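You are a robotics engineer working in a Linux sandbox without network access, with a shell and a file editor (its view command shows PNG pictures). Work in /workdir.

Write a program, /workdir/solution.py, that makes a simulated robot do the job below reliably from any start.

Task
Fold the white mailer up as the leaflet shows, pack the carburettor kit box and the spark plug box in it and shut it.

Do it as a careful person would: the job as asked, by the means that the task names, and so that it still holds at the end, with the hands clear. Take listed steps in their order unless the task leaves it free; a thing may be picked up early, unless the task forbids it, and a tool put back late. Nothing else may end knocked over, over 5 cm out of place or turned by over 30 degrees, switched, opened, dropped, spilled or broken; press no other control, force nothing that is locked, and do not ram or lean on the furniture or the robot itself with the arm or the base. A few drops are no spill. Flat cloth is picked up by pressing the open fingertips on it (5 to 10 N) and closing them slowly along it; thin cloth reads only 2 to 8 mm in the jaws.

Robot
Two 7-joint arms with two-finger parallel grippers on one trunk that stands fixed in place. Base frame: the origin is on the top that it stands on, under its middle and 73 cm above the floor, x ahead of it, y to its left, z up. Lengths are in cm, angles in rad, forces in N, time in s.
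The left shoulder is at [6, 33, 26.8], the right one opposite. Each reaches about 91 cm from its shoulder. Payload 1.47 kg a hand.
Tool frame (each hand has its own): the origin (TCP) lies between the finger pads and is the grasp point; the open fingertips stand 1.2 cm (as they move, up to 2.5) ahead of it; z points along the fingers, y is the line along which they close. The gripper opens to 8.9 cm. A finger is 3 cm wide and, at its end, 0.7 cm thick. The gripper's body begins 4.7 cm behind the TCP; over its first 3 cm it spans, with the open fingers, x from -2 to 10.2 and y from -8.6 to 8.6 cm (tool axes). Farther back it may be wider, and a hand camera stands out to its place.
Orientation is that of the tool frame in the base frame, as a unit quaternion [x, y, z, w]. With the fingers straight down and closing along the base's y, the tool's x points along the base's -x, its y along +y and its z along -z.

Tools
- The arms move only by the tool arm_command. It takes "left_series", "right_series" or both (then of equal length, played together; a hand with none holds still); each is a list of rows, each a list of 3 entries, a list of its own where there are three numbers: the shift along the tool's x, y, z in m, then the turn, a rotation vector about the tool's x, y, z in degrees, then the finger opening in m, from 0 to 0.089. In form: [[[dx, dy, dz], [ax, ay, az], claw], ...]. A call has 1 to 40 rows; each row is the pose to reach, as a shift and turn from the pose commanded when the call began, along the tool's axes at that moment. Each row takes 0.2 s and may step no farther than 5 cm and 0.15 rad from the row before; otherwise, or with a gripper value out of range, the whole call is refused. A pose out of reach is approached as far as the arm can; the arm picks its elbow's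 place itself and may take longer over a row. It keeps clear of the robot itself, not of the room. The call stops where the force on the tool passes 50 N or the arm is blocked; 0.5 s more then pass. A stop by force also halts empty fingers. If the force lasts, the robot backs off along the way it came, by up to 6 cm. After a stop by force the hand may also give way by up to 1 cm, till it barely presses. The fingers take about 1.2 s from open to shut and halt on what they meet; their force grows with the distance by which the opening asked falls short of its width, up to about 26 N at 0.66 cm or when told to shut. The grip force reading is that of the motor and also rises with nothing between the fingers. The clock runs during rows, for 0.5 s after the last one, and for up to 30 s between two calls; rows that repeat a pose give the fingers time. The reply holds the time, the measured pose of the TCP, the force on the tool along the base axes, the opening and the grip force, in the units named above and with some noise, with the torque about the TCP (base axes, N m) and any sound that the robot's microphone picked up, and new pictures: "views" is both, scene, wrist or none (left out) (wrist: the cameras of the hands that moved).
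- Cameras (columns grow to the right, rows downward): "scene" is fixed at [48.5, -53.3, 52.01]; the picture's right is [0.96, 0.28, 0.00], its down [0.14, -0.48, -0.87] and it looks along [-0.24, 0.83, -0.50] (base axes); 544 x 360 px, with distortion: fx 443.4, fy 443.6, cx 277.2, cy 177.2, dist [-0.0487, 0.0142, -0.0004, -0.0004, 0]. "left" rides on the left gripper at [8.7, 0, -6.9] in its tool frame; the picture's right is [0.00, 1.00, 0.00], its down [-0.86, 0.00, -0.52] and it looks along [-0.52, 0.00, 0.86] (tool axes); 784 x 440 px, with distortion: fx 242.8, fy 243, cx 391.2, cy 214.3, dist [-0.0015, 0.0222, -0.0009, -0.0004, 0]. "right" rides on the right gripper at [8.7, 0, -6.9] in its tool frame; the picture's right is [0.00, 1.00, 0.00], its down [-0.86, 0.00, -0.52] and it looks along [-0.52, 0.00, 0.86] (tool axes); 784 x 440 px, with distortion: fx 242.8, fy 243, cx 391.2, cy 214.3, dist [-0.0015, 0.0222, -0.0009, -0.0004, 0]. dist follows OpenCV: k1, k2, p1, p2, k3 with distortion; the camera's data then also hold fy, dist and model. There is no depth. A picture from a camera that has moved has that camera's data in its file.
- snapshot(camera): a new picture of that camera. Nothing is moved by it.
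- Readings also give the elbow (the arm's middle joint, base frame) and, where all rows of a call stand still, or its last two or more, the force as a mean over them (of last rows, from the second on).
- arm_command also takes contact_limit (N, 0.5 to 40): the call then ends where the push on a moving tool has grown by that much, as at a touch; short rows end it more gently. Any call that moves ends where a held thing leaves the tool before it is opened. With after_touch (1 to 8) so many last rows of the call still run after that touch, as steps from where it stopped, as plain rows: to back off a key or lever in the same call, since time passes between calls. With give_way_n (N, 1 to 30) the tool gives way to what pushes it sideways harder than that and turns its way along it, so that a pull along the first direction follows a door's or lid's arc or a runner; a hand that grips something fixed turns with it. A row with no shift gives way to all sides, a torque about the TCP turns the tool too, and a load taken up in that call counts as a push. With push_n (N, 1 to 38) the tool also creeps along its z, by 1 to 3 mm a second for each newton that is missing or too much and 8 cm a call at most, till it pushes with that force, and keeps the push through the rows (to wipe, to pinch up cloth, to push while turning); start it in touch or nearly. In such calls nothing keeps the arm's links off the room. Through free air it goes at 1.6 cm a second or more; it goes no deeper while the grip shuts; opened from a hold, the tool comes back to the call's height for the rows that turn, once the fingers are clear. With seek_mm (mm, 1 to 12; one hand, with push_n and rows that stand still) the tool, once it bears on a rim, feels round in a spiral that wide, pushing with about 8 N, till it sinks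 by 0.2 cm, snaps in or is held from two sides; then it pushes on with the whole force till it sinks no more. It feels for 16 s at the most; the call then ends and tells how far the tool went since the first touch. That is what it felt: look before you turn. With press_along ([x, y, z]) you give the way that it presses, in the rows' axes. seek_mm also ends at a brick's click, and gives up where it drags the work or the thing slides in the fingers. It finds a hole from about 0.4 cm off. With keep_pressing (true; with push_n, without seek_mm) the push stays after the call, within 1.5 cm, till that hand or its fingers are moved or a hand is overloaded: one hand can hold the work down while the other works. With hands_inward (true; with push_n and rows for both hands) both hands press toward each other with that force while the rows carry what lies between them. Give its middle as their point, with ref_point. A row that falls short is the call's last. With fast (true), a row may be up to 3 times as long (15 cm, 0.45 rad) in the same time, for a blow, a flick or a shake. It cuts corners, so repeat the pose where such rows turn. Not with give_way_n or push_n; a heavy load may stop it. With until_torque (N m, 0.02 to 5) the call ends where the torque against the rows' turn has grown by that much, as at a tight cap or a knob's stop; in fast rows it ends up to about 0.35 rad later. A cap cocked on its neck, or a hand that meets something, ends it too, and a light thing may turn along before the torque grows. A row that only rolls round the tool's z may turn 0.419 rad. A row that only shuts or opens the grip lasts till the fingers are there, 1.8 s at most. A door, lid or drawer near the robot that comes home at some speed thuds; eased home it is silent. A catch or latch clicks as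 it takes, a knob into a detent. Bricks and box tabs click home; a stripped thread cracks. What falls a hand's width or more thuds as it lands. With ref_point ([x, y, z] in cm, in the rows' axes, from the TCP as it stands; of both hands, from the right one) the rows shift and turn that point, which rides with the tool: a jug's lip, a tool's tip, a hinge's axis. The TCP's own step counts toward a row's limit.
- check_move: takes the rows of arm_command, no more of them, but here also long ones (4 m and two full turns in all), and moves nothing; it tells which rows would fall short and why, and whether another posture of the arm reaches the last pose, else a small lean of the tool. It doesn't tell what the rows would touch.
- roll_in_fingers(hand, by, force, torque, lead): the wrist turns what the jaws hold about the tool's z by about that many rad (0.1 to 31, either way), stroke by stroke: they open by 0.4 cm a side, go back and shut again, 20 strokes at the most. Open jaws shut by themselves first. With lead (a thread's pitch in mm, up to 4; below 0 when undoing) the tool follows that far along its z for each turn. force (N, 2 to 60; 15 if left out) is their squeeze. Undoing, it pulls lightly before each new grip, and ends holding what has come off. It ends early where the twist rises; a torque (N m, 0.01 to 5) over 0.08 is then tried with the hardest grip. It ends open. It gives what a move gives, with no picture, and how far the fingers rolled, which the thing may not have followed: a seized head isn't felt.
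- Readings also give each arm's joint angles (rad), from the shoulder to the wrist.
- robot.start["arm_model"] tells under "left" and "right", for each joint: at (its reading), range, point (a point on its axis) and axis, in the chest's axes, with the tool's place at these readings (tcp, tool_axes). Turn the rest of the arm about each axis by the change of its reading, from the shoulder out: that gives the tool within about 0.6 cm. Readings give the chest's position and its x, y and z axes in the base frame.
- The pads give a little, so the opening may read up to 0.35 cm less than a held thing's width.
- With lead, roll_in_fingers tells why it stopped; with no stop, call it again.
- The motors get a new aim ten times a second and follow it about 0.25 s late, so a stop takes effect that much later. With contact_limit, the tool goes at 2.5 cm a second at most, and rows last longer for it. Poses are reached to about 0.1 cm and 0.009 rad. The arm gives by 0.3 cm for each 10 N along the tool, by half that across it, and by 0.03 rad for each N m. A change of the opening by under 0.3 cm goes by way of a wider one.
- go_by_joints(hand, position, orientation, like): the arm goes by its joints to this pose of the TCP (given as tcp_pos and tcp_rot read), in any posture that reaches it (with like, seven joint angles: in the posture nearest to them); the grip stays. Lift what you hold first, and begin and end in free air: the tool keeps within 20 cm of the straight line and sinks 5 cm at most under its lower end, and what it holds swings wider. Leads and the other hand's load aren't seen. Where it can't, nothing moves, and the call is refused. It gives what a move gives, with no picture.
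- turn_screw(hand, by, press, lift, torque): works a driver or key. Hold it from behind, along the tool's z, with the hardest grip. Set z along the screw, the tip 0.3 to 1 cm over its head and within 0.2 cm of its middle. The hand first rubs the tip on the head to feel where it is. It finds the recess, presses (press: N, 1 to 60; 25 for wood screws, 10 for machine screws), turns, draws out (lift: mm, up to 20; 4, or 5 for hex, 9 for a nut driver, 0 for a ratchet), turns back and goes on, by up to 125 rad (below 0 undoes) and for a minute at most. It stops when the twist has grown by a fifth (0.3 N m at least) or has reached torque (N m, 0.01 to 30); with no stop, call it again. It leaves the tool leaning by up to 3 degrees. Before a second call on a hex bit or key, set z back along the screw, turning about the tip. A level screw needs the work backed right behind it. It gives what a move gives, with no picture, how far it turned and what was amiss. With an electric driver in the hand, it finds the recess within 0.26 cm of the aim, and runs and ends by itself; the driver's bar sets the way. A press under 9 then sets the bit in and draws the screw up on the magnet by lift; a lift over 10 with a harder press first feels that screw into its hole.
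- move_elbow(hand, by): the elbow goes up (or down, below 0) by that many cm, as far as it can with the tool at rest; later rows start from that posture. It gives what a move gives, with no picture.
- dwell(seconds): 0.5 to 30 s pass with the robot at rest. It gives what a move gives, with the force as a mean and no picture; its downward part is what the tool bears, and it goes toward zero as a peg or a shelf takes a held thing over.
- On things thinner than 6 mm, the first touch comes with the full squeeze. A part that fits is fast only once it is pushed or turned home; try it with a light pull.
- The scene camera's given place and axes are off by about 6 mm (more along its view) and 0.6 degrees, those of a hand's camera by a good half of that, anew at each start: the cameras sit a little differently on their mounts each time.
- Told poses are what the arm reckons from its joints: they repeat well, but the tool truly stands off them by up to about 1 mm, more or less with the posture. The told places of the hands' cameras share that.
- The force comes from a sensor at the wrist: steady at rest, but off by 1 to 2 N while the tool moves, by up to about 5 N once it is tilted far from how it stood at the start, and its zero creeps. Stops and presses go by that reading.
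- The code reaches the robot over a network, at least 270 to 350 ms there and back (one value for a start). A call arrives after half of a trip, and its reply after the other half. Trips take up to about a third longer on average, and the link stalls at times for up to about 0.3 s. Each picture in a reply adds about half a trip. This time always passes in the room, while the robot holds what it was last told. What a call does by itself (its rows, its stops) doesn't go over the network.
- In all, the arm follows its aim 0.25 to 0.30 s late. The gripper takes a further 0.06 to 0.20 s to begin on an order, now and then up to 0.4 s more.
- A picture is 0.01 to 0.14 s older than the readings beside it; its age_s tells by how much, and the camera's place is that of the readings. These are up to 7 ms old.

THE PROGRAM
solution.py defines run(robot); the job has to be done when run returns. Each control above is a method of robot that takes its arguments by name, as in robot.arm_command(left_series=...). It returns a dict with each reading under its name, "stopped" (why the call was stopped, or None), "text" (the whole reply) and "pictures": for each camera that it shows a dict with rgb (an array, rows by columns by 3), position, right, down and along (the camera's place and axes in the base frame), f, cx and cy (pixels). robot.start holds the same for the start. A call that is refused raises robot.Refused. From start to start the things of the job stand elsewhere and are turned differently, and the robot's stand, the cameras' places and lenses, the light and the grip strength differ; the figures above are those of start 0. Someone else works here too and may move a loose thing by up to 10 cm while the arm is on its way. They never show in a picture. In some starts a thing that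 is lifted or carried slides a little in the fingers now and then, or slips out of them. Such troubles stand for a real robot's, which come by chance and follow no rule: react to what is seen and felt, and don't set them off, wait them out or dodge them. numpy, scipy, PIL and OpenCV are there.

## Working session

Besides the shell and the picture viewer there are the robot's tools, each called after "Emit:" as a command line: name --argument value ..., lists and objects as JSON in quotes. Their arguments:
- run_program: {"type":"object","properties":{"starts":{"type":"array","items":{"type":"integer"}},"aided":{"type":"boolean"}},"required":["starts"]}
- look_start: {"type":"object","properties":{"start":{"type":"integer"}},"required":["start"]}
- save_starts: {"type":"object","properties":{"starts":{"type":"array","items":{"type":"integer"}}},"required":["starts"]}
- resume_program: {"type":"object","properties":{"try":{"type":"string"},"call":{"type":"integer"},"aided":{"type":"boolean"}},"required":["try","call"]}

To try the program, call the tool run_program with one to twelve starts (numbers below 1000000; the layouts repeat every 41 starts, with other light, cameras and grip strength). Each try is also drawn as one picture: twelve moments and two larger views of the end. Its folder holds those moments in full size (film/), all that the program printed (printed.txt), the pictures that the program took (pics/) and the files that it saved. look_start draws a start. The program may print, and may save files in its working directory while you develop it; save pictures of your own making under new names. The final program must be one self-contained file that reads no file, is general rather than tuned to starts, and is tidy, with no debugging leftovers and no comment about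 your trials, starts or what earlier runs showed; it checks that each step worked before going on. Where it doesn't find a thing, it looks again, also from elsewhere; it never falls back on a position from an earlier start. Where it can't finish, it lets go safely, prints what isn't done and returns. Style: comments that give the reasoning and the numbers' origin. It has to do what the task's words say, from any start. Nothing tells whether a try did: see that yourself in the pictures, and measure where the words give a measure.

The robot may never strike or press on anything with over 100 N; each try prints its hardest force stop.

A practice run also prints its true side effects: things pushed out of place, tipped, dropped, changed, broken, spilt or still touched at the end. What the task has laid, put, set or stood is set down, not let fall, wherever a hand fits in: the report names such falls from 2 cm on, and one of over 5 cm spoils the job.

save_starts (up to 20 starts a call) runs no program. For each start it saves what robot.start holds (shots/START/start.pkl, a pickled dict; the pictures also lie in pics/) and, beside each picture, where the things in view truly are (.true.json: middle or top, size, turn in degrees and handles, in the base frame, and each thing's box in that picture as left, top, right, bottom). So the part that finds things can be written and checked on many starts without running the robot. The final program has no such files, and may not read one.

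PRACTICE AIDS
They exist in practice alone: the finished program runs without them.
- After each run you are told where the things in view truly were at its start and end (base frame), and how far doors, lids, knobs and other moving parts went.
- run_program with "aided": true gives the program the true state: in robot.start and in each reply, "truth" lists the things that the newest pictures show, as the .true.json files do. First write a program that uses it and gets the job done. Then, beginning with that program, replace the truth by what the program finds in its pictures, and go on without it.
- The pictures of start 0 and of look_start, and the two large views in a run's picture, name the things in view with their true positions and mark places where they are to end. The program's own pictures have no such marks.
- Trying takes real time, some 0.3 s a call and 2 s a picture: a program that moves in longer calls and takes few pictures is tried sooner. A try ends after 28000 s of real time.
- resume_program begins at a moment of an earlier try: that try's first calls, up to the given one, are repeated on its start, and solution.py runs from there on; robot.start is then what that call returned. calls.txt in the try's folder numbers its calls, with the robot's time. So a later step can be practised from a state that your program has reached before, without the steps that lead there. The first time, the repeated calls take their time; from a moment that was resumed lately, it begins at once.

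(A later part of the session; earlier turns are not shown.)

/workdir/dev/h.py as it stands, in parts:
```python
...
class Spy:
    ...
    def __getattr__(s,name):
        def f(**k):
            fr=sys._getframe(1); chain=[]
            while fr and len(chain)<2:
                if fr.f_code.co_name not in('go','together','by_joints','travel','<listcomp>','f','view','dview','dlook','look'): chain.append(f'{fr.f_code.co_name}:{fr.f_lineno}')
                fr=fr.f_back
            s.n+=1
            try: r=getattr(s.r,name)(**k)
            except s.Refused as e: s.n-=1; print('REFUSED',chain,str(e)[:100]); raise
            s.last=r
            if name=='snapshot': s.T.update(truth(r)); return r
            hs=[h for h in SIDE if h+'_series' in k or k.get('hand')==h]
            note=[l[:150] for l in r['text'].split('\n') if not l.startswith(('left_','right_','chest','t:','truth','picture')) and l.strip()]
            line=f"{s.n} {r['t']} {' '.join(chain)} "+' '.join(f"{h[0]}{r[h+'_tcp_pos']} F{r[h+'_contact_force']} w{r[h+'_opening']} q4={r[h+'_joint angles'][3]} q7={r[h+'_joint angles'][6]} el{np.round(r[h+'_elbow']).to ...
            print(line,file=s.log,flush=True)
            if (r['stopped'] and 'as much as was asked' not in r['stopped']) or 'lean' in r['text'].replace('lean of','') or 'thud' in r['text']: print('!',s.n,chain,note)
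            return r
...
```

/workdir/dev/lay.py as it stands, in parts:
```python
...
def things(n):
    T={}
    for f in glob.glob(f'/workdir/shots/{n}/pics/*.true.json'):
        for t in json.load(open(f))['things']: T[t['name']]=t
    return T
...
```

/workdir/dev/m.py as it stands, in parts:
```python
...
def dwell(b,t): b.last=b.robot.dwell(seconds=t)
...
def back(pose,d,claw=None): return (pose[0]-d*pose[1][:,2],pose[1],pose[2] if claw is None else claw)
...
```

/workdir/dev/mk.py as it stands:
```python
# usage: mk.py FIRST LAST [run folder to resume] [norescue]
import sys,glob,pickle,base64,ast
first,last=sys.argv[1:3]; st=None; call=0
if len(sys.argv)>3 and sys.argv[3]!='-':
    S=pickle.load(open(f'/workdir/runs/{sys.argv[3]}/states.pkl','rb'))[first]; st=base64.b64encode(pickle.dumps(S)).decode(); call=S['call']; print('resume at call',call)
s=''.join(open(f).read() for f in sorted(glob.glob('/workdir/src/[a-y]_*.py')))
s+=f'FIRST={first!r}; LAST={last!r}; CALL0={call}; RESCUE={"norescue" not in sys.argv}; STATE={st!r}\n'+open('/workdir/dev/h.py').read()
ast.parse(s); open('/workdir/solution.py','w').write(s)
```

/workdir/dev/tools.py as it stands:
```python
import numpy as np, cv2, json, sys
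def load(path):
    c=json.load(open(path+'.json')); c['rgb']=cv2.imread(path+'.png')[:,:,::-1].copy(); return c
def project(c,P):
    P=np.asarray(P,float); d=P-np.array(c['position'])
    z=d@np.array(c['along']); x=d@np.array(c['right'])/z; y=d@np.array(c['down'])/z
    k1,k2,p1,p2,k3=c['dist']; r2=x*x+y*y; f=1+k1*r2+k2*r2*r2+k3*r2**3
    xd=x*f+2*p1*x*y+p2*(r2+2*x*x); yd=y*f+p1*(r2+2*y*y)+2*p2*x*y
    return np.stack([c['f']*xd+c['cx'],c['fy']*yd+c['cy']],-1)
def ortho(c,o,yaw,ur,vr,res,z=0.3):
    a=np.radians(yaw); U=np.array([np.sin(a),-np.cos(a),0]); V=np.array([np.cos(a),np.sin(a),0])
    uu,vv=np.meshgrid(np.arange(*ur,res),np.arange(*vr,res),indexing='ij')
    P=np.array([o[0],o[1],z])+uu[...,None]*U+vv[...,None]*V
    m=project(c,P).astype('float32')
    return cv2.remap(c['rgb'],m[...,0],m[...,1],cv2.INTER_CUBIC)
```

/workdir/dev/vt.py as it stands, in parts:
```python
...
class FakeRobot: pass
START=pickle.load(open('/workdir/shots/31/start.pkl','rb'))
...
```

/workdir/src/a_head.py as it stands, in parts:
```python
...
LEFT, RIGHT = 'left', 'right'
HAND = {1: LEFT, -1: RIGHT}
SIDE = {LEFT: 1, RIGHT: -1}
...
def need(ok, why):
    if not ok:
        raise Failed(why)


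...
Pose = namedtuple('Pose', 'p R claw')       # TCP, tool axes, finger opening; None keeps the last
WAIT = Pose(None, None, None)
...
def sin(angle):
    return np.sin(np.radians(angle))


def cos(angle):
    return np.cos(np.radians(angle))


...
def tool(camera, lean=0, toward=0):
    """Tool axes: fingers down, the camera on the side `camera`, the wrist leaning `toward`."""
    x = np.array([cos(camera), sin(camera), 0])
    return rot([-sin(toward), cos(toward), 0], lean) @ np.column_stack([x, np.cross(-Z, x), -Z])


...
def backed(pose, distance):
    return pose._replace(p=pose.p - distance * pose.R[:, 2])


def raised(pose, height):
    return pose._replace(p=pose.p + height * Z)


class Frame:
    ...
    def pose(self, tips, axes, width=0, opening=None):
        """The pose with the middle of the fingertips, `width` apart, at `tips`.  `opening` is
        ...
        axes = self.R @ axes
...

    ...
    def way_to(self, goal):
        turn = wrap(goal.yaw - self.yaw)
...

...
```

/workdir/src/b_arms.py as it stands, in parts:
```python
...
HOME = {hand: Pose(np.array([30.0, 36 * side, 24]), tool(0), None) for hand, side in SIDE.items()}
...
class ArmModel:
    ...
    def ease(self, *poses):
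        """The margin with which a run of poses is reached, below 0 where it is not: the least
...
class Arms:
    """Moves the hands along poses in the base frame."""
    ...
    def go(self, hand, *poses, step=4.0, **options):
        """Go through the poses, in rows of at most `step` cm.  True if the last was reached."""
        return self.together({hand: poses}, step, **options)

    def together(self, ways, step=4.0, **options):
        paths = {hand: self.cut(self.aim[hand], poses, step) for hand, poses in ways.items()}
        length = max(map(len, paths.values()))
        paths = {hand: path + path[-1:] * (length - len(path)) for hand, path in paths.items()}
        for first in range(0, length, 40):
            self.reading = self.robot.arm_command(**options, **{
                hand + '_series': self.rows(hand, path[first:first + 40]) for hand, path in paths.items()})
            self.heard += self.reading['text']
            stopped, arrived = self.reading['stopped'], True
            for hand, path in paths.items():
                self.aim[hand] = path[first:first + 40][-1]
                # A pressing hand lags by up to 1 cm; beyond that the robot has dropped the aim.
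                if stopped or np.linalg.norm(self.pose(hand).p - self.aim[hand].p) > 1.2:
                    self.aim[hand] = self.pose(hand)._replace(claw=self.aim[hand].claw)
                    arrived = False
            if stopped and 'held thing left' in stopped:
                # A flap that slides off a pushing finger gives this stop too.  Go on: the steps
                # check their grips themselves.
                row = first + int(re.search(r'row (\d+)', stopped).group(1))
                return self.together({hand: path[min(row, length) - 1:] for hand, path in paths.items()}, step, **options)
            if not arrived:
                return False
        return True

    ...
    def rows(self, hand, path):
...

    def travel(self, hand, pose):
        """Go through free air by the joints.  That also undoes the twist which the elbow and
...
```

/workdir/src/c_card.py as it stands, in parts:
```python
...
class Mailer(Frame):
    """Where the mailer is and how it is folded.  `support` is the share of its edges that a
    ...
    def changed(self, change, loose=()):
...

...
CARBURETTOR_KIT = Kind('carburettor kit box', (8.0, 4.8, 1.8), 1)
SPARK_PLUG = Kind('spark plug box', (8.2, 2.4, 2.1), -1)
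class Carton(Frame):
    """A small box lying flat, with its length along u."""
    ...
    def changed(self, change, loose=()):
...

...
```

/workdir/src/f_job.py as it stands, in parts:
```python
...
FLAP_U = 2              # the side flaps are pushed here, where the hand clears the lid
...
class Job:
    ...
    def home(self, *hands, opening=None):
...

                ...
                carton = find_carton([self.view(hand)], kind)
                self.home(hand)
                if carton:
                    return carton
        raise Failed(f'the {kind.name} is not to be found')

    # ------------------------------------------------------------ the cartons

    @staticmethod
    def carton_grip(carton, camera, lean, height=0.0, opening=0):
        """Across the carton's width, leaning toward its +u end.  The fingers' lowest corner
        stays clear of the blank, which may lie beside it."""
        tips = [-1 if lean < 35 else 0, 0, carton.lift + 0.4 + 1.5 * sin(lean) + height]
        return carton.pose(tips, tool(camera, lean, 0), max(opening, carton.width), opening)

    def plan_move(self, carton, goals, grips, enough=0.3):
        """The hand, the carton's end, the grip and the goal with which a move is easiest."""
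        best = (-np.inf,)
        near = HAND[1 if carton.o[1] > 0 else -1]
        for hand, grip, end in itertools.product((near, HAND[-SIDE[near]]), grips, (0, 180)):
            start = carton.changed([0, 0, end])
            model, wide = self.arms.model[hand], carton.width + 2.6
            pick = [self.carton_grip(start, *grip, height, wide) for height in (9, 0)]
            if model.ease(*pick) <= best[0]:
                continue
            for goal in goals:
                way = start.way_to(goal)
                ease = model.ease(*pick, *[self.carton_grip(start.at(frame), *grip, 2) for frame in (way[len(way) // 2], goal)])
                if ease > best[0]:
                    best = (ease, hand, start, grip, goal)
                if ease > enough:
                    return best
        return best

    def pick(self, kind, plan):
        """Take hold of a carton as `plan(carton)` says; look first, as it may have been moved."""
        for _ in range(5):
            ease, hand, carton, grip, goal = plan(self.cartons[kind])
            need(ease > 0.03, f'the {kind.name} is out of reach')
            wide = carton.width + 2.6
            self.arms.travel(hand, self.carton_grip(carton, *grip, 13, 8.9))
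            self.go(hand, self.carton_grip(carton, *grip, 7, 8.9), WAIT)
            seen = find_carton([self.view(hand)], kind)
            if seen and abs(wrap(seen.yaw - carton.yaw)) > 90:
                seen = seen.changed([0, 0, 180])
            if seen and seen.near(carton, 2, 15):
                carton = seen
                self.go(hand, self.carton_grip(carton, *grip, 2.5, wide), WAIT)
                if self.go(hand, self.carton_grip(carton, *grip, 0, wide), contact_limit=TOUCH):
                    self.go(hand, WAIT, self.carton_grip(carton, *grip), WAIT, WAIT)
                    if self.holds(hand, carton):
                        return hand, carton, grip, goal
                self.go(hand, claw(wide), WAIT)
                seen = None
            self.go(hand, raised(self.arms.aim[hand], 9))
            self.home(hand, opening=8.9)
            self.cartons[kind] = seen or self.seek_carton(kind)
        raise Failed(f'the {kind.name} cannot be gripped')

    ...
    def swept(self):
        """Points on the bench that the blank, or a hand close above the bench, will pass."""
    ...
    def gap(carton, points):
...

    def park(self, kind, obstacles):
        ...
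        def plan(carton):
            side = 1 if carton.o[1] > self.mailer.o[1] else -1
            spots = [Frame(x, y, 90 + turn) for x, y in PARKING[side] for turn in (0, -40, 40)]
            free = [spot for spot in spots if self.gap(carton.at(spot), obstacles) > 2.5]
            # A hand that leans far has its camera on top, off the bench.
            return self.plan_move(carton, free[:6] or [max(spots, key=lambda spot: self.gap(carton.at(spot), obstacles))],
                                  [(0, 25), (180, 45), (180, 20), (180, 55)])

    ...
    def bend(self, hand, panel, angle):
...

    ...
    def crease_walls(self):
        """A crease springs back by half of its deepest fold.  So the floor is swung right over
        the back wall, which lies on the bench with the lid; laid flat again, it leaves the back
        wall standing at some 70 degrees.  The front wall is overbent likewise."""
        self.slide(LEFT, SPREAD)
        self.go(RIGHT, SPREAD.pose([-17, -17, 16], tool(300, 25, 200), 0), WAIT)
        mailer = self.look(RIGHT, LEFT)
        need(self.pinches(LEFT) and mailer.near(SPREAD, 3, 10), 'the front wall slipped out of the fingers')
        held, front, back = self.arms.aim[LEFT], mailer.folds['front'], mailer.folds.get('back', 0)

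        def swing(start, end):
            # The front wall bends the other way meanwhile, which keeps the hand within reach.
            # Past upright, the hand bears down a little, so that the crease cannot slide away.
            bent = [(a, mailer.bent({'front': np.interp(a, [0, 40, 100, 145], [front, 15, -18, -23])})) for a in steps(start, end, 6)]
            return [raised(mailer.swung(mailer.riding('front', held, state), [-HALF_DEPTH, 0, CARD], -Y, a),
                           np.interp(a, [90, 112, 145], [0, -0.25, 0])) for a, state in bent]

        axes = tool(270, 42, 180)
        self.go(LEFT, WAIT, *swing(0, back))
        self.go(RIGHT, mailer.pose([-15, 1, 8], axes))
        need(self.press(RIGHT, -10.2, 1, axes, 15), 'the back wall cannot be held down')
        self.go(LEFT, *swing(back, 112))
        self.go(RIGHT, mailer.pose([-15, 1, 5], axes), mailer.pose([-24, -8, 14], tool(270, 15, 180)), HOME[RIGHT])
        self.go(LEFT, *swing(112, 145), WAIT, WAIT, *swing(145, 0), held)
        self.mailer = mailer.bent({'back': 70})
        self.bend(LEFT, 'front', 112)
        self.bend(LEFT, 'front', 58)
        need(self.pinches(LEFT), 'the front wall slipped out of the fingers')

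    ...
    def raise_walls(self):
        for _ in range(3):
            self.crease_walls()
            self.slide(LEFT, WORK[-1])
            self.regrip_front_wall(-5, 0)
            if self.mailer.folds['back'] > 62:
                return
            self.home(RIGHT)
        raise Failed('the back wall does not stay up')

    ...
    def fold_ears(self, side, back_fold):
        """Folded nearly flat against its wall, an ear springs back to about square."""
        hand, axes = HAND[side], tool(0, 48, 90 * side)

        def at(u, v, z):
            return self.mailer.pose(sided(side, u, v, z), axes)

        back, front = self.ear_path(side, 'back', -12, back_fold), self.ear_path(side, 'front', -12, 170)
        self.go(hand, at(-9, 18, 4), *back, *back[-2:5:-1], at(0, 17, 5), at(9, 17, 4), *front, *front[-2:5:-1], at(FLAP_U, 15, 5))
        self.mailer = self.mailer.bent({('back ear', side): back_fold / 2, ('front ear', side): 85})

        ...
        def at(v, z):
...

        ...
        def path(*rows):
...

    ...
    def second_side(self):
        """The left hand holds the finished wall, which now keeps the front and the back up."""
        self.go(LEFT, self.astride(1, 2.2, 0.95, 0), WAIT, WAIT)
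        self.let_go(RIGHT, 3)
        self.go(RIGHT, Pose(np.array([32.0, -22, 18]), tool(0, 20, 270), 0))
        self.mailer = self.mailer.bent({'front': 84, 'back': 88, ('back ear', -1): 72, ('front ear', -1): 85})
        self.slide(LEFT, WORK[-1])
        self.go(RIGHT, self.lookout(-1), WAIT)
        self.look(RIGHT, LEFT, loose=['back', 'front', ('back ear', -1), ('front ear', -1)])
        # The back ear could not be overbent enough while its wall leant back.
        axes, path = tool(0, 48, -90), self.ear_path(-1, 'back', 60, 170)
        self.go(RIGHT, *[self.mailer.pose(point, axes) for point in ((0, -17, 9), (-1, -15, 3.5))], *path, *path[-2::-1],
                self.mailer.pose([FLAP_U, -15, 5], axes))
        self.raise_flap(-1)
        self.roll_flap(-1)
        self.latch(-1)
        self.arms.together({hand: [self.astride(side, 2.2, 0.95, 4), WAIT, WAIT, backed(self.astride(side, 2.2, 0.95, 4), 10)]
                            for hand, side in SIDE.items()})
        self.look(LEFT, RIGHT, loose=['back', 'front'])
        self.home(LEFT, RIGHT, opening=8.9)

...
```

```bash
cd /workdir && cat > dev/ed.py <<'E'
def sub(f,a,b,n=1):
    p='/workdir/'+f; s=open(p).read()
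    assert s.count(a)>=1,('missing',a[:60])
    assert n==0 or s.count(a)==n,('count',s.count(a),a[:60])
    open(p,'w').write(s.replace(a,b))
def between(f,a,b,new):
    p='/workdir/'+f; s=open(p).read(); i=s.index(a); j=s.index(b,i); open(p,'w').write(s[:i]+new+s[j:])
J='src/f_job.py'; A='src/b_arms.py'; C='src/c_card.py'; D='src/d_eyes.py'; G='src/a_head.py'; H='dev/h.py'
E
cd dev && python - <<'E'
from ed import *
sub(J,"""mailer.pose([-24, -8, 14], tool(270, 15, 180)), HOME[RIGHT])
        self.go(LEFT, *swing(112, 145), WAIT, WAIT, *swing(145, 0), held)
""","""mailer.pose([-24, -8, 14], tool(270, 15, 180)))
        self.home(RIGHT)
        self.go(LEFT, *swing(112, 145))
        self.arms.dwell(20)
        self.go(LEFT, *swing(145, 0), held)
""")
sub(J,"""        self.bend(LEFT, 'front', 112)
""","""        self.bend(LEFT, 'front', 112)
        self.arms.dwell(2)
""")
sub(J,"""        self.go(hand, at(-9, 18, 4), *back, *back[-2:5:-1], at(0, 17, 5), at(9, 17, 4), *front, *front[-2:5:-1], at(FLAP_U, 15, 5))
""","""        self.go(hand, at(-9, 18, 4), *back)
        self.arms.dwell(2)
        self.go(hand, *back[-2:5:-1], at(0, 17, 5), at(9, 17, 4), *front)
        self.arms.dwell(2)
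        self.go(hand, *front[-2:5:-1], at(FLAP_U, 15, 5))
""")
sub(J,"""(-1, -15, 3.5))], *path, *path[-2::-1],
                self.mailer.pose([FLAP_U, -15, 5], axes))""","""(-1, -15, 3.5))], *path)
        self.arms.dwell(2)
        self.go(RIGHT, *path[-2::-1], self.mailer.pose([FLAP_U, -15, 5], axes))""")
sub(A,"""            if not arrived:
                return False
""","""            if stopped and 'as was asked' in stopped:
                return False
            need(arrived, stopped or 'a hand cannot reach its place')
""")
sub(A,'''of at most `step` cm.  True if the last was reached."""''','''of at most `step` cm.  False if a contact_limit ended it."""''')
sub(A,"""    @staticmethod
    def cut(""","""    def dwell(self, seconds):
        self.reading = self.robot.dwell(seconds=seconds)

    @staticmethod
    def cut(""")
sub(J,"self.mailer.folds['back'] > 62","self.mailer.folds['back'] > 65")
sub(H,"print('!',s.n,chain,note)","print('!',s.n,chain,[x[:110] for x in note if 'allow a turn' not in x and 'so far' not in x])")
E
cd .. ; grep -h -o "stopped in row[^']*" runs/0*/printed.txt | sed 's/row [0-9]*//' | sort | uniq -c | sort -rn | head; python dev/mk.py raise_walls shut_lid 056_start31
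```

```text
      8 stopped in  (left hand): the arm was blocked (forearm on something outside); the commanded pose is now the measured one
      5 stopped in  (left hand): the force on the tool passed its limit at 50 N (the readings
      3 stopped in  (right hand): the force on the tool passed its limit at 50 N (the reading
      2 stopped in  (right hand): the force on the tool changed by as much as was asked; the commanded pose now lies on the row
      2 stopped in  (left hand): the held thing left the tool; the commanded pose is now the measured one
      2 stopped in  (left hand): the force on the tool passed its limit at 72 N (the reading
      2 stopped in  (left hand): the force on the tool passed its limit at 70 N (the readings
      1 stopped in  (right hand): the held thing left the tool; the commanded pose is now the
      1 stopped in  (right hand): the force on the tool passed its limit at 58 N (the readings are from after the stop); the commanded pose is now the m
      1 stopped in  (right hand): the force on the tool passed its limit at 56 N (the readings are from after the stop); the commanded pose is now the m
resume at call 45
```

Emit:
resume_program --try "056_start31" --call 45 --aided true

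```text
start 31: the program ran to its end; ended at 369 s after 107 calls; force stops 0; side effects: none; picture: runs/058_start31/film.png
truly, at the start (base frame, cm): white mailer middle [23.3, 5.2, 0.2], turned 119.0 degrees; carburettor kit box middle [17.3, 37.9, 0.9], turned -52.0 degrees; white mailer inside top [23.0, 5.0, 0.3], turned 119.0 degrees; spark plug box middle [25.9, -34.3, 1.1], turned -84.0 degrees; white mailer left front ear middle [35.9, -0.7, 0.2], turned to -0.0 degrees (shut 90.0, open 0.0); white mailer left inner wall middle [32.8, -11.7, 0.2], turned to -0.0 degrees (shut 90.0, open 0.0); white mailer left wall top middle [31.1, -8.8, 0.2], turned to -0.0 degrees (shut 90.0, open 0.0); blue t-shirt middle [-3.3, 65.3, 4.8], its own corners (two of the hem, then the upper outer ends) [[-12.7, 64.4, 0.8], [-2.2, 67.2, 0.6], [-11.3, 52.4, 1.6], [-10.2, 71.2, 0.5]], the middle of its top edge [7.7, 62.0, 0.9], 12% lying open; white mailer left outer wall middle [29.4, -5.7, 0.2], turned to -0.0 degrees (shut 90.0, open 0.0); washing basket middle [-2.5, 63.0, 4.3], turned 90.0 degrees; white mailer front wall middle [30.5, 9.2, 0.2], turned to 0.0 degrees (shut 90.0, open 0.0); white mailer left back ear middle [21.7, -8.6, 0.2], turned to 0.0 degrees (shut 90.0, open 0.0); white mailer back wall middle [16.1, 1.1, 0.2], turned to -0.0 degrees (shut 90.0, open 0.0); white mailer left lid wing middle [14.1, -12.0, 0.2], turned to 0.0 degrees (shut 90.0, open 0.0); white mailer right front ear middle [24.9, 19.0, 0.2], turned to -0.0 degrees (shut 90.0, open 0.0)
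truly, at the end (base frame, cm): white mailer middle [26.3, 1.0, 0.2], turned 112.0 degrees; carburettor kit box middle [17.3, 37.9, 0.9], turned -52.0 degrees; white mailer inside top [25.9, 0.9, 0.3], turned 112.0 degrees; spark plug box middle [25.9, -34.3, 1.1], turned -84.0 degrees; white mailer left lid wing middle [25.6, -10.6, 11.4], turned to 0.3 degrees (shut 90.0, open 0.0); white mailer right lid wing middle [17.6, 8.8, 11.4], turned to 0.2 degrees (shut 90.0, open 0.0); white mailer right wall top middle [22.8, 9.4, 6.4], turned to 92.5 degrees (shut 90.0, open 0.0); white mailer right front ear middle [25.7, 10.6, 3.4], turned to 89.4 degrees (shut 90.0, open 0.0); white mailer left wall top middle [29.7, -7.3, 6.4], turned to 93.7 degrees (shut 90.0, open 0.0); white mailer right outer wall middle [22.7, 9.7, 3.3], turned to 89.6 degrees (shut 90.0, open 0.0); white mailer right inner wall middle [22.9, 9.0, 3.4], turned to 86.9 degrees (shut 90.0, open 0.0); white mailer left outer wall middle [29.8, -7.6, 3.3], turned to 89.6 degrees (shut 90.0, open 0.0); white mailer left inner wall middle [29.6, -7.0, 3.3], turned to 85.7 degrees (shut 90.0, open 0.0); white mailer right back ear middle [20.2, 8.3, 3.1], turned to 89.5 degrees (shut 90.0, open 0.0); white mailer tuck flap middle [21.7, -0.9, 19.2], turned to 0.2 degrees (shut 90.0, open 0.0); white mailer left front ear middle [32.6, -6.1, 3.4], turned to 89.4 degrees (shut 90.0, open 0.0)
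truly, parts that move: white mailer left front ear turns from 90 (shut) to 0 (open) degrees: -0 at the start, -0 to 170.8 on the way, 89.4 at the end; white mailer left inner wall turns from 90 (shut) to 0 (open) degrees: -0 at the start, -0 to 110 on the way, 85.7 at the end; white mailer left wall top turns from 90 (shut) to 0 (open) degrees: -0 at the start, -0 to 95.1 on the way, 93.7 at the end; white mailer left outer wall turns from 90 (shut) to 0 (open) degrees: -0 at the start, -2.5 to 90.6 on the way, 89.6 at the end; white mailer front wall turns from 90 (shut) to 0 (open) degrees: 0 at the start, -20.3 to 110.7 on the way, 84.7 at the end; white mailer left back ear turns from 90 (shut) to 0 (open) degrees: 0 at the start, -2.1 to 170.3 on the way, 89.8 at the end; white mailer back wall turns from 90 (shut) to 0 (open) degrees: -0 at the start, -0 to 138.8 on the way, 90.5 at the end; white mailer left lid wing turns from 90 (shut) to 0 (open) degrees: 0 at the start, 0 to 0.3 on the way, 0.3 at the end
49 crease_walls sup 0.82 at [26.7, 12.0] 160 err u0.03 v-0.02 y-0.5
69 regrip_front_wall sup 0.79 at [26.6, 1.2] 112 err u0.03 v0.10 y-0.3 front=58/58 back=72/72
75 hold_front_upright sup 0.74 at [26.6, 1.2] 112 err u0.07 v0.07 y-0.4 back=73/73
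83 clasp_ears sup 0.78 at [26.6, 1.2] 112 err u0.03 v0.08 y-0.5 back=69/69 fe-=100/98
87 clasp_ears sup 0.76 at [26.8, 1.3] 112 err u-0.07 v-0.06 y-0.1 back=90/90
93 first_side sup 0.83 at [26.2, -2.8] 67 err u0.04 v-0.19 y-0.5 front=88/88 back=90/90
122 second_side sup 0.61 at [26.3, 1.0] 112 err u-0.08 v0.05 y0.2 front=86/87 back=91/91 t+=90/94 i+=90/86
145 second_side sup 0.76 at [26.3, 1.0] 112 err u-0.12 v-0.01 y0.4 i+=90/87 t-=90/94 i-=90/86
REFUSED ['pick:850', 'park:903'] it found no way there; nothing moved
REFUSED ['pick:850', 'park:903'] it found no way there; nothing moved
FAILED in pack 150 the right hand cannot go to [18. 37. 15.]
```

```bash
cd /workdir && cat dev/lay.py | head -30; cat dev/vt.py | head -20; cat dev/t2.py | head -30
```

```text
import sys; sys.path.insert(0,'/workdir/dev')
import json,glob,pickle,numpy as np,cv2
from geo import PAN,Frame
from tools import *
def things(n):
    T={}
    for f in glob.glob(f'/workdir/shots/{n}/pics/*.true.json'):
        for t in json.load(open(f))['things']: T[t['name']]=t
    return T
if __name__=='__main__':
  tiles=[]
  for n in range(41):
    T=things(n); S=pickle.load(open(f'/workdir/shots/{n}/start.pkl','rb'))
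    print(n,np.round(S['left_tcp_pos']),np.round(S['right_tcp_pos']),end=' | ' if n%3!=2 else '\n')
    k=2.2; px=lambda p:(int((75-p[1])*k),int((55-p[0])*k))
    c=load(f'/workdir/shots/{n}/pics/000_scene')
    yy,xx=np.meshgrid(75-np.arange(int(130*k))/k,55-np.arange(int(75*k))/k)
    m=project(c,np.stack([xx,yy,0*xx],-1)).astype('float32'); im=np.ascontiguousarray(cv2.remap(c['rgb'],m[...,0],m[...,1],cv2.INTER_LINEAR)[:,:,::-1])
    t=T['white mailer']; M=Frame(t['centre'],t['yaw'])
    for kk,v in PAN.items(): cv2.polylines(im,[np.array([px(M.o+M.R@[a,b,0]) for a,b in v[3]])],True,(0,0,255) if kk=='fw' else (255,0,255),1)
    for nm,L,W,col in(('carburettor kit box',8,4.8,(0,255,255)),('spark plug box',8.2,2.4,(255,100,0))):
        if nm in T:
            t=T[nm]; F=Frame(t['centre'],t['yaw']); cv2.fillPoly(im,[np.array([px(F.o+F.R@[a*W/2,b*L/2,0]) for a,b in((1,1),(1,-1),(-1,-1),(-1,1))])],col)
    for p,r in(((6,33),6.3),((6,-33),6.3),((0,0),4.5)): cv2.circle(im,px(p),int(r*k),(0,255,0),1)
    cv2.putText(im,str(n),(3,14),0,.5,(255,255,255),2); tiles.append(im)
  tiles+=[tiles[0]*0]; cv2.imwrite('/workdir/dev/lay.png',np.vstack([np.hstack(tiles[i:i+6]) for i in range(0,42,6)]))
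import sys,pickle,time,glob
exec(''.join(open(f).read() for f in sorted(glob.glob('/workdir/src/[a-e]_*.py'))))
class FakeRobot: pass
START=pickle.load(open('/workdir/shots/31/start.pkl','rb'))
def mkviews(D,err=None):
    r=FakeRobot(); r.start=START; a=Arms(r); err=err or {h:np.zeros(6) for h in SIDE}; out=[]
    for d in D:
        a.reading=d['reading']; out.append(View(d['hand'],d['pic'],a.capsules(d['hand']),err[d['hand']]))
    return out,err
def draw(v,M,sc=1.5,gain=1.0):
    im=np.clip(cv2.resize(v.picture['rgb'][:,:,::-1],None,fx=sc,fy=sc,interpolation=cv2.INTER_CUBIC)*gain,0,255).astype('uint8')
    n,off,nor,miss,w=match_edges(v,M,.2); P=v.project(M.world(M.edges()[n]+off))
    for p,m,ww in zip(P,miss,w): cv2.circle(im,tuple(np.rint(((p+.5)*sc-.5)*16).astype(int).tolist()),20,(0,255,0) if ww>.5 and abs(m)<.12 else (0,0,255),-1,cv2.LINE_AA,4)
    return im
def sheet(ims,cols,out='/workdir/dev/v.png'):
    ims=list(ims)
    while len(ims)%cols: ims.append(ims[0]*0)
    cv2.imwrite(out,np.vstack([np.hstack(ims[i:i+cols]) for i in range(0,len(ims),cols)]))
exec(open('/workdir/dev/vt.py').read())
S=[]
for n in(10,32,35):
    D=pickle.load(open(f'/workdir/runs/055_start{n}/data.pkl','rb'))[:6]; V,err=mkviews(D)
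    t=[d['truth']['base'] for d in D if 'base' in d['truth']][0]; S.append([V,err,Mailer(*t['centre'][:2],t['yaw'],{}),t])
names=list(PANELS); key=[]
for pn,p,i in zip(EDGE_PANEL,EDGE_POINT,EDGE_INWARD):
    nm=names[pn]; nm=nm if isinstance(nm,str) else nm[0]
    key.append((nm,round(i[0],2),round(i[1]*np.sign(p[1]),2)))
P0=EDGE_POINT.copy(); sh={k:0 for k in key}
for it in range(6):
    acc={}
    for s in S:
        s[2]=refine(s[0],s[2],calibrate=True)
        for v in s[0]:
            n,off,nor,miss,w=match_edges(v,s[2],.35)
            for a,m,ww in zip(n,miss,w):
                if ww>.5: acc.setdefault(key[a],[]).append(m)
    for k,v in acc.items(): sh[k]+=np.mean(np.clip(v,-.25,.25))
    EDGE_POINT[:]=P0+np.array([sh[k] for k in key])[:,None]*EDGE_INWARD
for k in acc: print(k,len(acc[k]),'outward %.2f'%-sh[k],'sd %.2f'%np.std(acc[k]))
for V,err,M,t in S: print(t['centre'],t['yaw'],np.round(M.o,2),round(M.yaw,2),round(M.support,2),{h:np.round(e,2).tolist() for h,e in err.items()})
```

```bash
cd /workdir && cat > dev/t3.py <<'E'
exec(open('/workdir/dev/vt.py').read()); exec(open('/workdir/src/f_job.py').read())
sys.path.insert(0,'/workdir/dev'); from lay import things
r=FakeRobot(); r.start=START
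from multiprocessing import Pool
def one(n):
    T=things(n); j=Job(r); t=T['white mailer']; j.mailer=Mailer(*t['centre'][:2],t['yaw'],{}); out=[]
    for k in(CARBURETTOR_KIT,SPARK_PLUG):
        if k.name not in T: out.append(f'{n} {k.name[:4]} unseen'); continue
        t=T[k.name]; c=Carton(*t['centre'][:2],t['yaw'],k); near=HAND[1 if c.o[1]>0 else -1]
        E={}
        for hand in(near,HAND[-SIDE[near]]):
          for grip in [(0,25),(180,45),(180,20),(180,55),(0,38)]:
            E[hand==near,grip]=max(j.arms.model[hand].ease(*[j.carton_grip(c.changed([0,0,e]),*grip,h,c.width+2.6) for h in(7,0)]) for e in(0,180))
        if max(v for (a,g),v in E.items() if a)<.25 : out.append(f'{n} {k.name[:4]} {t["centre"][:2]} {t["yaw"]:.0f} gap {j.gap(c,j.swept()):.1f} '+' '.join(f'{v:.2f}' for v in E.values()))
    return out
for o in Pool(4).map(one,range(41)):
    for l in o: print(l)
E
nproc; time python dev/t3.py
```

```text
2
9 spar [7.0, -17.6] 77 gap 2.8 -0.01 0.13 -0.07 0.05 0.18 0.25 0.29 0.26 0.32 0.28
18 spar unseen
20 spar [6.4, -18.6] -138 gap 3.1 0.10 0.04 0.02 -0.11 0.11 -0.01 -0.00 0.02 -0.07 0.01
22 spar unseen
24 spar [9.5, -20.4] -119 gap 0.0 -0.06 0.10 -0.13 0.03 0.14 0.01 0.04 0.02 0.07 0.02
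26 carb [15.9, 46.2] 65 gap 1.8 0.03 0.13 -0.02 0.06 0.21 -1.00 -1.00 -1.00 -1.00 -1.00
27 carb [19.9, 34.6] -5 gap 4.2 -0.05 0.11 -0.11 0.03 0.14 0.01 0.06 0.02 0.10 0.04
28 spar [19.9, -21.5] 35 gap 0.0 0.05 0.18 -0.00 0.08 0.22 0.53 0.39 0.55 -0.04 0.63
36 carb [13.6, 23.1] 115 gap 0.0 -0.09 0.09 -0.16 0.02 0.11 0.07 0.19 0.02 -0.70 0.19
37 spar [12.2, -19.3] 24 gap 0.0 0.10 -0.16 0.03 -0.07 0.01 0.23 -0.19 0.22 -0.34 0.11
38 carb [12.8, -7.5] 166 gap 0.0 0.07 -0.08 -0.06 -0.10 -0.01 0.17 -0.05 0.17 -0.10 0.01
real	0m17.392s
user	0m33.417s
sys	0m0.138s
```

```bash
cd /workdir/dev && python - <<'E'
from ed import *
between(J,"    def plan_move(","    def pick(",'''    def plan_move(self, carton, goals, grips, enough=0.25):
        """The hand, the carton's end, the grip and the goal with which a move is easiest."""
        best = (-np.inf,)
        near = HAND[1 if carton.o[1] > 0 else -1]
        # Farther out, the near hand's arm is in the other's way.
        hands = [near, HAND[-SIDE[near]]] if abs(carton.o[1]) < 20 else [near]
        for hand, grip, end in itertools.product(hands, grips, (0, 180)):
            start = carton.changed([0, 0, end])
            model, low = self.arms.model[hand], self.carton_grip(start, *grip, 0, carton.width + 2.6)
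            pick = [backed(raised(low, 2.5), 10), raised(low, 2.5), low]
            if model.ease(*pick) <= best[0]:
                continue
            for goal in goals:
                way = start.way_to(goal)
                ease = model.ease(*pick, *[self.carton_grip(start.at(frame), *grip, 2) for frame in (way[len(way) // 2], goal)])
                if ease > best[0]:
                    best = (ease, hand, start, grip, goal)
                if ease > enough:
                    return best
        return best

''')
sub(J,"""            self.arms.travel(hand, self.carton_grip(carton, *grip, 13, 8.9))
            self.go(hand, self.carton_grip(carton, *grip, 7, 8.9), WAIT)
""","""            above = self.carton_grip(carton, *grip, 2.5, 8.9)
            self.arms.travel(hand, backed(raised(above, 3), 10))
            self.go(hand, backed(above, 6), WAIT)
""")
sub(J,"self.go(hand, raised(self.arms.aim[hand], 9))\n","self.go(hand, backed(raised(self.arms.aim[hand], 5), 8))\n")
sub(J,"""            # A hand that leans far has its camera on top, off the bench.
""","""            # Leaning the wrist away from a column takes the arm out of its tightest bend.
""")
sub(J,"[(0, 25), (180, 45), (180, 20), (180, 55)]","[(0, 25), (0, 38), (180, 20), (180, 45)]")
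E
cd ..; python dev/mk.py pack shut_lid 058_start31
```

```text
resume at call 149
```

```bash
cd /workdir && tail -8 runs/058_start31/calls.txt; tail -6 runs/058_start31/log.txt | cut -c1-120
```

```text
143 355.0 s arm_command
144 355.4 s snapshot
145 355.9 s snapshot
146 358.9 s go_by_joints
147 360.8 s arm_command
148 363.2 s go_by_joints
149 365.1 s arm_command
150 368.3 s go_by_joints
146 358.9 home:768 second_side:1275 l[29.99, 36.05, 23.94] F[0.2, 0.0, -0.5] w4.03 q4=2.683 q7=-0.117 el[-12.0, 31.0, 50
147 360.8 dtogether:1433 home:768 l[30.01, 36.02, 23.95] F[-0.1, 0.0, -0.4] w8.89 q4=2.681 q7=-0.115 el[-12.0, 31.0, 50.
148 363.2 home:768 second_side:1275 r[29.97, -36.03, 23.99] F[0.3, 0.9, 0.0] w4.03 q4=2.681 q7=-0.12 el[-12.0, -31.0, 50
149 365.1 dtogether:1433 home:768 r[30.01, -36.0, 24.02] F[0.3, 0.5, -0.2] w8.89 q4=2.679 q7=-0.119 el[-12.0, -31.0, 50.
== pack 149 365.1
150 368.3 pick:850 park:903 r[30.01, -36.0, 24.02] F[0.3, 0.4, -0.2] w8.89 q4=2.679 q7=-0.119 el[-12.0, -31.0, 50.0] []
```

Emit:
resume_program --try "058_start31" --call 149 --aided true

```text
start 31: the program ran to its end; ended at 372 s after 4 calls; force stops 0; side effects: none; picture: runs/059_start31/film.png
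truly, at the start (base frame, cm): white mailer middle [23.3, 5.2, 0.2], turned 119.0 degrees; carburettor kit box middle [17.3, 37.9, 0.9], turned -52.0 degrees; white mailer inside top [23.0, 5.0, 0.3], turned 119.0 degrees; spark plug box middle [25.9, -34.3, 1.1], turned -84.0 degrees; white mailer left front ear middle [35.9, -0.7, 0.2], turned to -0.0 degrees (shut 90.0, open 0.0); white mailer left inner wall middle [32.8, -11.7, 0.2], turned to -0.0 degrees (shut 90.0, open 0.0); white mailer left wall top middle [31.1, -8.8, 0.2], turned to -0.0 degrees (shut 90.0, open 0.0); blue t-shirt middle [-3.3, 65.3, 4.8], its own corners (two of the hem, then the upper outer ends) [[-12.7, 64.4, 0.8], [-2.2, 67.2, 0.6], [-11.3, 52.4, 1.6], [-10.2, 71.2, 0.5]], the middle of its top edge [7.7, 62.0, 0.9], 12% lying open; white mailer left outer wall middle [29.4, -5.7, 0.2], turned to -0.0 degrees (shut 90.0, open 0.0); washing basket middle [-2.5, 63.0, 4.3], turned 90.0 degrees; white mailer front wall middle [30.5, 9.2, 0.2], turned to 0.0 degrees (shut 90.0, open 0.0); white mailer left back ear middle [21.7, -8.6, 0.2], turned to 0.0 degrees (shut 90.0, open 0.0); white mailer back wall middle [16.1, 1.1, 0.2], turned to -0.0 degrees (shut 90.0, open 0.0); white mailer left lid wing middle [14.1, -12.0, 0.2], turned to 0.0 degrees (shut 90.0, open 0.0); white mailer right front ear middle [24.9, 19.0, 0.2], turned to -0.0 degrees (shut 90.0, open 0.0)
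truly, at the end (base frame, cm): white mailer middle [26.3, 1.0, 0.2], turned 112.0 degrees; carburettor kit box middle [17.3, 37.9, 0.9], turned -52.0 degrees; white mailer inside top [25.9, 0.9, 0.3], turned 112.0 degrees; spark plug box middle [25.9, -34.3, 1.1], turned -84.0 degrees; white mailer right front ear middle [25.7, 10.6, 3.4], turned to 89.4 degrees (shut 90.0, open 0.0); white mailer right wall top middle [22.8, 9.4, 6.4], turned to 92.5 degrees (shut 90.0, open 0.0); white mailer right outer wall middle [22.7, 9.7, 3.3], turned to 89.6 degrees (shut 90.0, open 0.0); white mailer right lid wing middle [17.6, 8.8, 11.4], turned to 0.2 degrees (shut 90.0, open 0.0); white mailer right inner wall middle [22.9, 9.0, 3.4], turned to 86.9 degrees (shut 90.0, open 0.0); white mailer right back ear middle [20.2, 8.3, 3.1], turned to 89.5 degrees (shut 90.0, open 0.0); white mailer left lid wing middle [25.6, -10.6, 11.4], turned to 0.3 degrees (shut 90.0, open 0.0); white mailer left wall top middle [29.7, -7.3, 6.4], turned to 93.7 degrees (shut 90.0, open 0.0); white mailer front wall middle [31.3, 3.1, 3.3], turned to 84.7 degrees (shut 90.0, open 0.0); white mailer left outer wall middle [29.8, -7.6, 3.3], turned to 89.6 degrees (shut 90.0, open 0.0); white mailer lid middle [21.6, -0.9, 11.5], turned to -0.0 degrees (shut 90.0, open 0.0); white mailer back wall middle [21.5, -0.9, 3.3], turned to 90.5 degrees (shut 90.0, open 0.0)
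truly, parts that move: white mailer left front ear turns from 90 (shut) to 0 (open) degrees: -0 at the start, -0 to 170.8 on the way, 89.4 at the end; white mailer left inner wall turns from 90 (shut) to 0 (open) degrees: -0 at the start, -0 to 110 on the way, 85.7 at the end; white mailer left wall top turns from 90 (shut) to 0 (open) degrees: -0 at the start, -0 to 95.1 on the way, 93.7 at the end; white mailer left outer wall turns from 90 (shut) to 0 (open) degrees: -0 at the start, -2.5 to 90.6 on the way, 89.6 at the end; white mailer front wall turns from 90 (shut) to 0 (open) degrees: 0 at the start, -20.3 to 110.7 on the way, 84.7 at the end; white mailer left back ear turns from 90 (shut) to 0 (open) degrees: 0 at the start, -2.1 to 170.3 on the way, 89.8 at the end; white mailer back wall turns from 90 (shut) to 0 (open) degrees: -0 at the start, -0 to 138.8 on the way, 90.5 at the end; white mailer left lid wing turns from 90 (shut) to 0 (open) degrees: 0 at the start, 0 to 0.3 on the way, 0.3 at the end
FAILED in pack 153 a hand cannot reach its place
```

```bash
cd /workdir && cat runs/059_start31/log.txt | cut -c1-330; python - <<'E'
exec(open('/workdir/dev/vt.py').read()); print(START['arm_model']['left'])
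E
```

```text
== pack 149 365.1
150 367.7 pick:853 park:906 l[21.63, 32.34, 15.66] F[0.0, 1.0, -1.0] w8.89 q4=2.761 q7=-0.379 el[-3.0, 36.0, 55.0] []
151 369.2 dtogether:1436 pick:854 l[20.05, 34.28, 9.5] F[0.6, 0.6, -0.7] w8.89 q4=2.915 q7=-0.339 el[-1.0, 35.0, 56.0] ["left joints allow a turn about the tool's z of: [3.84, -4.363]"]
153 371.6 dtogether:1436 pick:860 l[19.74, 34.79, 8.7] F[-0.3, 0.6, -0.9] w7.41 q4=2.939 q7=-0.337 el[-1.0, 35.0, 56.0] ["left hand out of reach, approached as far as the arm can: row 1 (row 1: the arm would meet the robot's body; short by 1.7 cm and 0.0 rad)", "left joints allow a turn about the tool's z of: [3.84, -4.014]"]
{'at': [-1.14494, -0.23946, -0.06615, 2.25025, -0.01728, 1.12993, 1.93941], 'range': [[-3.05433, 3.05433], [-2.02458, 2.05949], [-3.05433, 3.05433], [-0.05236, 3.15905], [-3.05433, 3.05433], [-1.65806, 3.10669], [-3.05433, 3.05433]], 'point': [[6.0, 33.0, 0.0], [6.0, 33.0, 0.0], [3.13, 26.67, 28.47], [4.92, 31.45, 29.71], [17.15, 63.47, 22.12], [17.15, 63.47, 22.12], [19.9, 70.57, 12.42]], 'axis': [[0.0, 0.0, -1.0], [-0.9107, 0.4131, 0.0], [0.098, 0.216, -0.9715], [-0.9352, 0.3537, -0.0157], [-0.3262, -0.8437, 0.4263], [-0.9327, 0.3606, 0.0], [-0.0002, -0.0003, 1.0]], 'slides': [False, False, False, False, False, False, False], 'tcp': [19.9, 70.57, -2.56], 'tool_axes': [[-1.0, 0.0003, -0.0002], [0.0003, 1.0, 0.0003], [0.0002, 0.0003, -1.0]]}
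```

```bash
cd /workdir && cat > dev/x1.py <<'E'
import pickle
def run(robot):
    a=Arms(robot); out=[]
    for h in SIDE: a.travel(h,HOME[h]._replace(claw=8.9))
    rng=np.random.default_rng(1)
    for i in range(170):
        h=(LEFT,RIGHT)[i%2]; s=SIDE[h]; pole=i>=110
        c=np.array([0,0,0.]) if pole else np.array([6,33*s,0.])
        az=s*rng.uniform(-20,60) if pole else s*rng.uniform(-100,40); e=np.array([cos(az),sin(az),0])
        to=az+rng.uniform(-90,90); lean=rng.uniform(15,48); cam=to+rng.choice([0,0,180,90,-90])
        if pole: lean=rng.uniform(0,40)
        w=rng.choice([0,5,7.4]); R=tool(cam,lean,to); z=rng.choice([3,3,8])
        P=[Pose(c+e*r+z*Z,R,w) for r in np.arange(27,7.6,-.5)]
        try: r=robot.check_move(**{h+'_series':a.rows(h,P)})
        except robot.Refused as x: print('ref',x); continue
        out.append(dict(h=h,P=[tuple(p) for p in P],text=r['text'],par=(pole,az,to,lean,cam,w,z)))
        if i<3: print(r['text'][:700],list(r))
    pickle.dump(out,open('cm.pkl','wb'))
E
cat src/a_head.py src/b_arms.py dev/x1.py > solution.py
```

```text
(no output)
```

Emit:
run_program --starts '[31]' --aided true

```text
start 31: the program ran to its end; ended at 69 s after 174 calls; force stops 0; side effects: none; picture: runs/060_start31/film.png
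truly, at the start (base frame, cm): white mailer middle [23.3, 5.2, 0.2], turned 119.0 degrees; carburettor kit box middle [17.3, 37.9, 0.9], turned -52.0 degrees; white mailer inside top [23.0, 5.0, 0.3], turned 119.0 degrees; spark plug box middle [25.9, -34.3, 1.1], turned -84.0 degrees; white mailer left front ear middle [35.9, -0.7, 0.2], turned to -0.0 degrees (shut 90.0, open 0.0); white mailer left inner wall middle [32.8, -11.7, 0.2], turned to -0.0 degrees (shut 90.0, open 0.0); white mailer left wall top middle [31.1, -8.8, 0.2], turned to -0.0 degrees (shut 90.0, open 0.0); blue t-shirt middle [-3.3, 65.3, 4.8], its own corners (two of the hem, then the upper outer ends) [[-12.7, 64.4, 0.8], [-2.2, 67.2, 0.6], [-11.3, 52.4, 1.6], [-10.2, 71.2, 0.5]], the middle of its top edge [7.7, 62.0, 0.9], 12% lying open; white mailer left outer wall middle [29.4, -5.7, 0.2], turned to -0.0 degrees (shut 90.0, open 0.0); washing basket middle [-2.5, 63.0, 4.3], turned 90.0 degrees; white mailer front wall middle [30.5, 9.2, 0.2], turned to 0.0 degrees (shut 90.0, open 0.0); white mailer left back ear middle [21.7, -8.6, 0.2], turned to 0.0 degrees (shut 90.0, open 0.0); white mailer back wall middle [16.1, 1.1, 0.2], turned to -0.0 degrees (shut 90.0, open 0.0); white mailer left lid wing middle [14.1, -12.0, 0.2], turned to 0.0 degrees (shut 90.0, open 0.0); white mailer right front ear middle [24.9, 19.0, 0.2], turned to -0.0 degrees (shut 90.0, open 0.0)
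truly, at the end (base frame, cm): white mailer middle [23.3, 5.2, 0.2], turned 119.0 degrees; carburettor kit box middle [17.3, 37.9, 0.9], turned -52.0 degrees; white mailer inside top [23.0, 5.0, 0.3], turned 119.0 degrees; spark plug box middle [25.9, -34.3, 1.1], turned -84.0 degrees; white mailer right front ear middle [24.9, 19.0, 0.2], turned to -0.0 degrees (shut 90.0, open 0.0); white mailer right inner wall middle [13.8, 22.1, 0.2], turned to -0.0 degrees (shut 90.0, open 0.0); white mailer right wall top middle [15.5, 19.1, 0.2], turned to -0.0 degrees (shut 90.0, open 0.0); white mailer right outer wall middle [17.2, 16.1, 0.2], turned to -0.0 degrees (shut 90.0, open 0.0); white mailer left inner wall middle [32.8, -11.7, 0.2], turned to -0.0 degrees (shut 90.0, open 0.0); white mailer front wall middle [30.5, 9.2, 0.2], turned to 0.0 degrees (shut 90.0, open 0.0); white mailer left wall top middle [31.1, -8.8, 0.2], turned to -0.0 degrees (shut 90.0, open 0.0); white mailer left back ear middle [21.7, -8.6, 0.2], turned to 0.0 degrees (shut 90.0, open 0.0); white mailer left lid wing middle [14.1, -12.0, 0.2], turned to 0.0 degrees (shut 90.0, open 0.0); white mailer left outer wall middle [29.4, -5.7, 0.2], turned to -0.0 degrees (shut 90.0, open 0.0); white mailer right back ear middle [10.7, 11.0, 0.2], turned to 0.0 degrees (shut 90.0, open 0.0); white mailer left front ear middle [35.9, -0.7, 0.2], turned to -0.0 degrees (shut 90.0, open 0.0)
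truly, parts that move: white mailer left front ear turns from 90 (shut) to 0 (open) degrees: -0 at the start, -0 to -0 on the way, -0 at the end; white mailer left inner wall turns from 90 (shut) to 0 (open) degrees: -0 at the start, -0 to -0 on the way, -0 at the end; white mailer left wall top turns from 90 (shut) to 0 (open) degrees: -0 at the start, -0 to -0 on the way, -0 at the end; white mailer left outer wall turns from 90 (shut) to 0 (open) degrees: -0 at the start, -0 to -0 on the way, -0 at the end; white mailer front wall turns from 90 (shut) to 0 (open) degrees: 0 at the start, 0 to 0 on the way, 0 at the end; white mailer left back ear turns from 90 (shut) to 0 (open) degrees: 0 at the start, 0 to 0 on the way, 0 at the end; white mailer back wall turns from 90 (shut) to 0 (open) degrees: -0 at the start, -0 to -0 on the way, -0 at the end; white mailer left lid wing turns from 90 (shut) to 0 (open) degrees: 0 at the start, 0 to 0 on the way, 0 at the end
left hand would fall short: row 27, 28, 29, 30, 31, 32, 33, 34, 35, 36, 37, 38, 39 (row 27: the arm would meet the robot's body; short by 0.4 cm and 0.0 rad; no clear posture reaches the last pose from here) ['stopped', 'text', 'left hand would fall short', 'truth', 'pictures']
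right hand would fall short: row 30, 31, 32, 33, 34, 35, 36, 37, 38, 39 (row 30: the arm would meet the robot's body; short by 0.4 cm and 0.0 rad; no clear posture reaches the last pose from here) ['stopped', 'text', 'right hand would fall short', 'truth', 'pictures']
left hand would fall short: row 1, 2, 3, 4, 5, 6, 7, 8, 9, 10, 11, 12, 13, 14, 15, 16, 17, 18, 19, 20, 21, 22, 23, 24, 25, 26, 27, 28, 29, 30, 31, 32, 33, 34, 35, 36, 37, 38, 39 (row 1: the arm would meet the robot's body; short by 4.7 cm and 0.244 rad; no clear posture reaches the last pose from here) ['stopped', 'text', 'left hand would fall short', 'truth', 'pictures']
```

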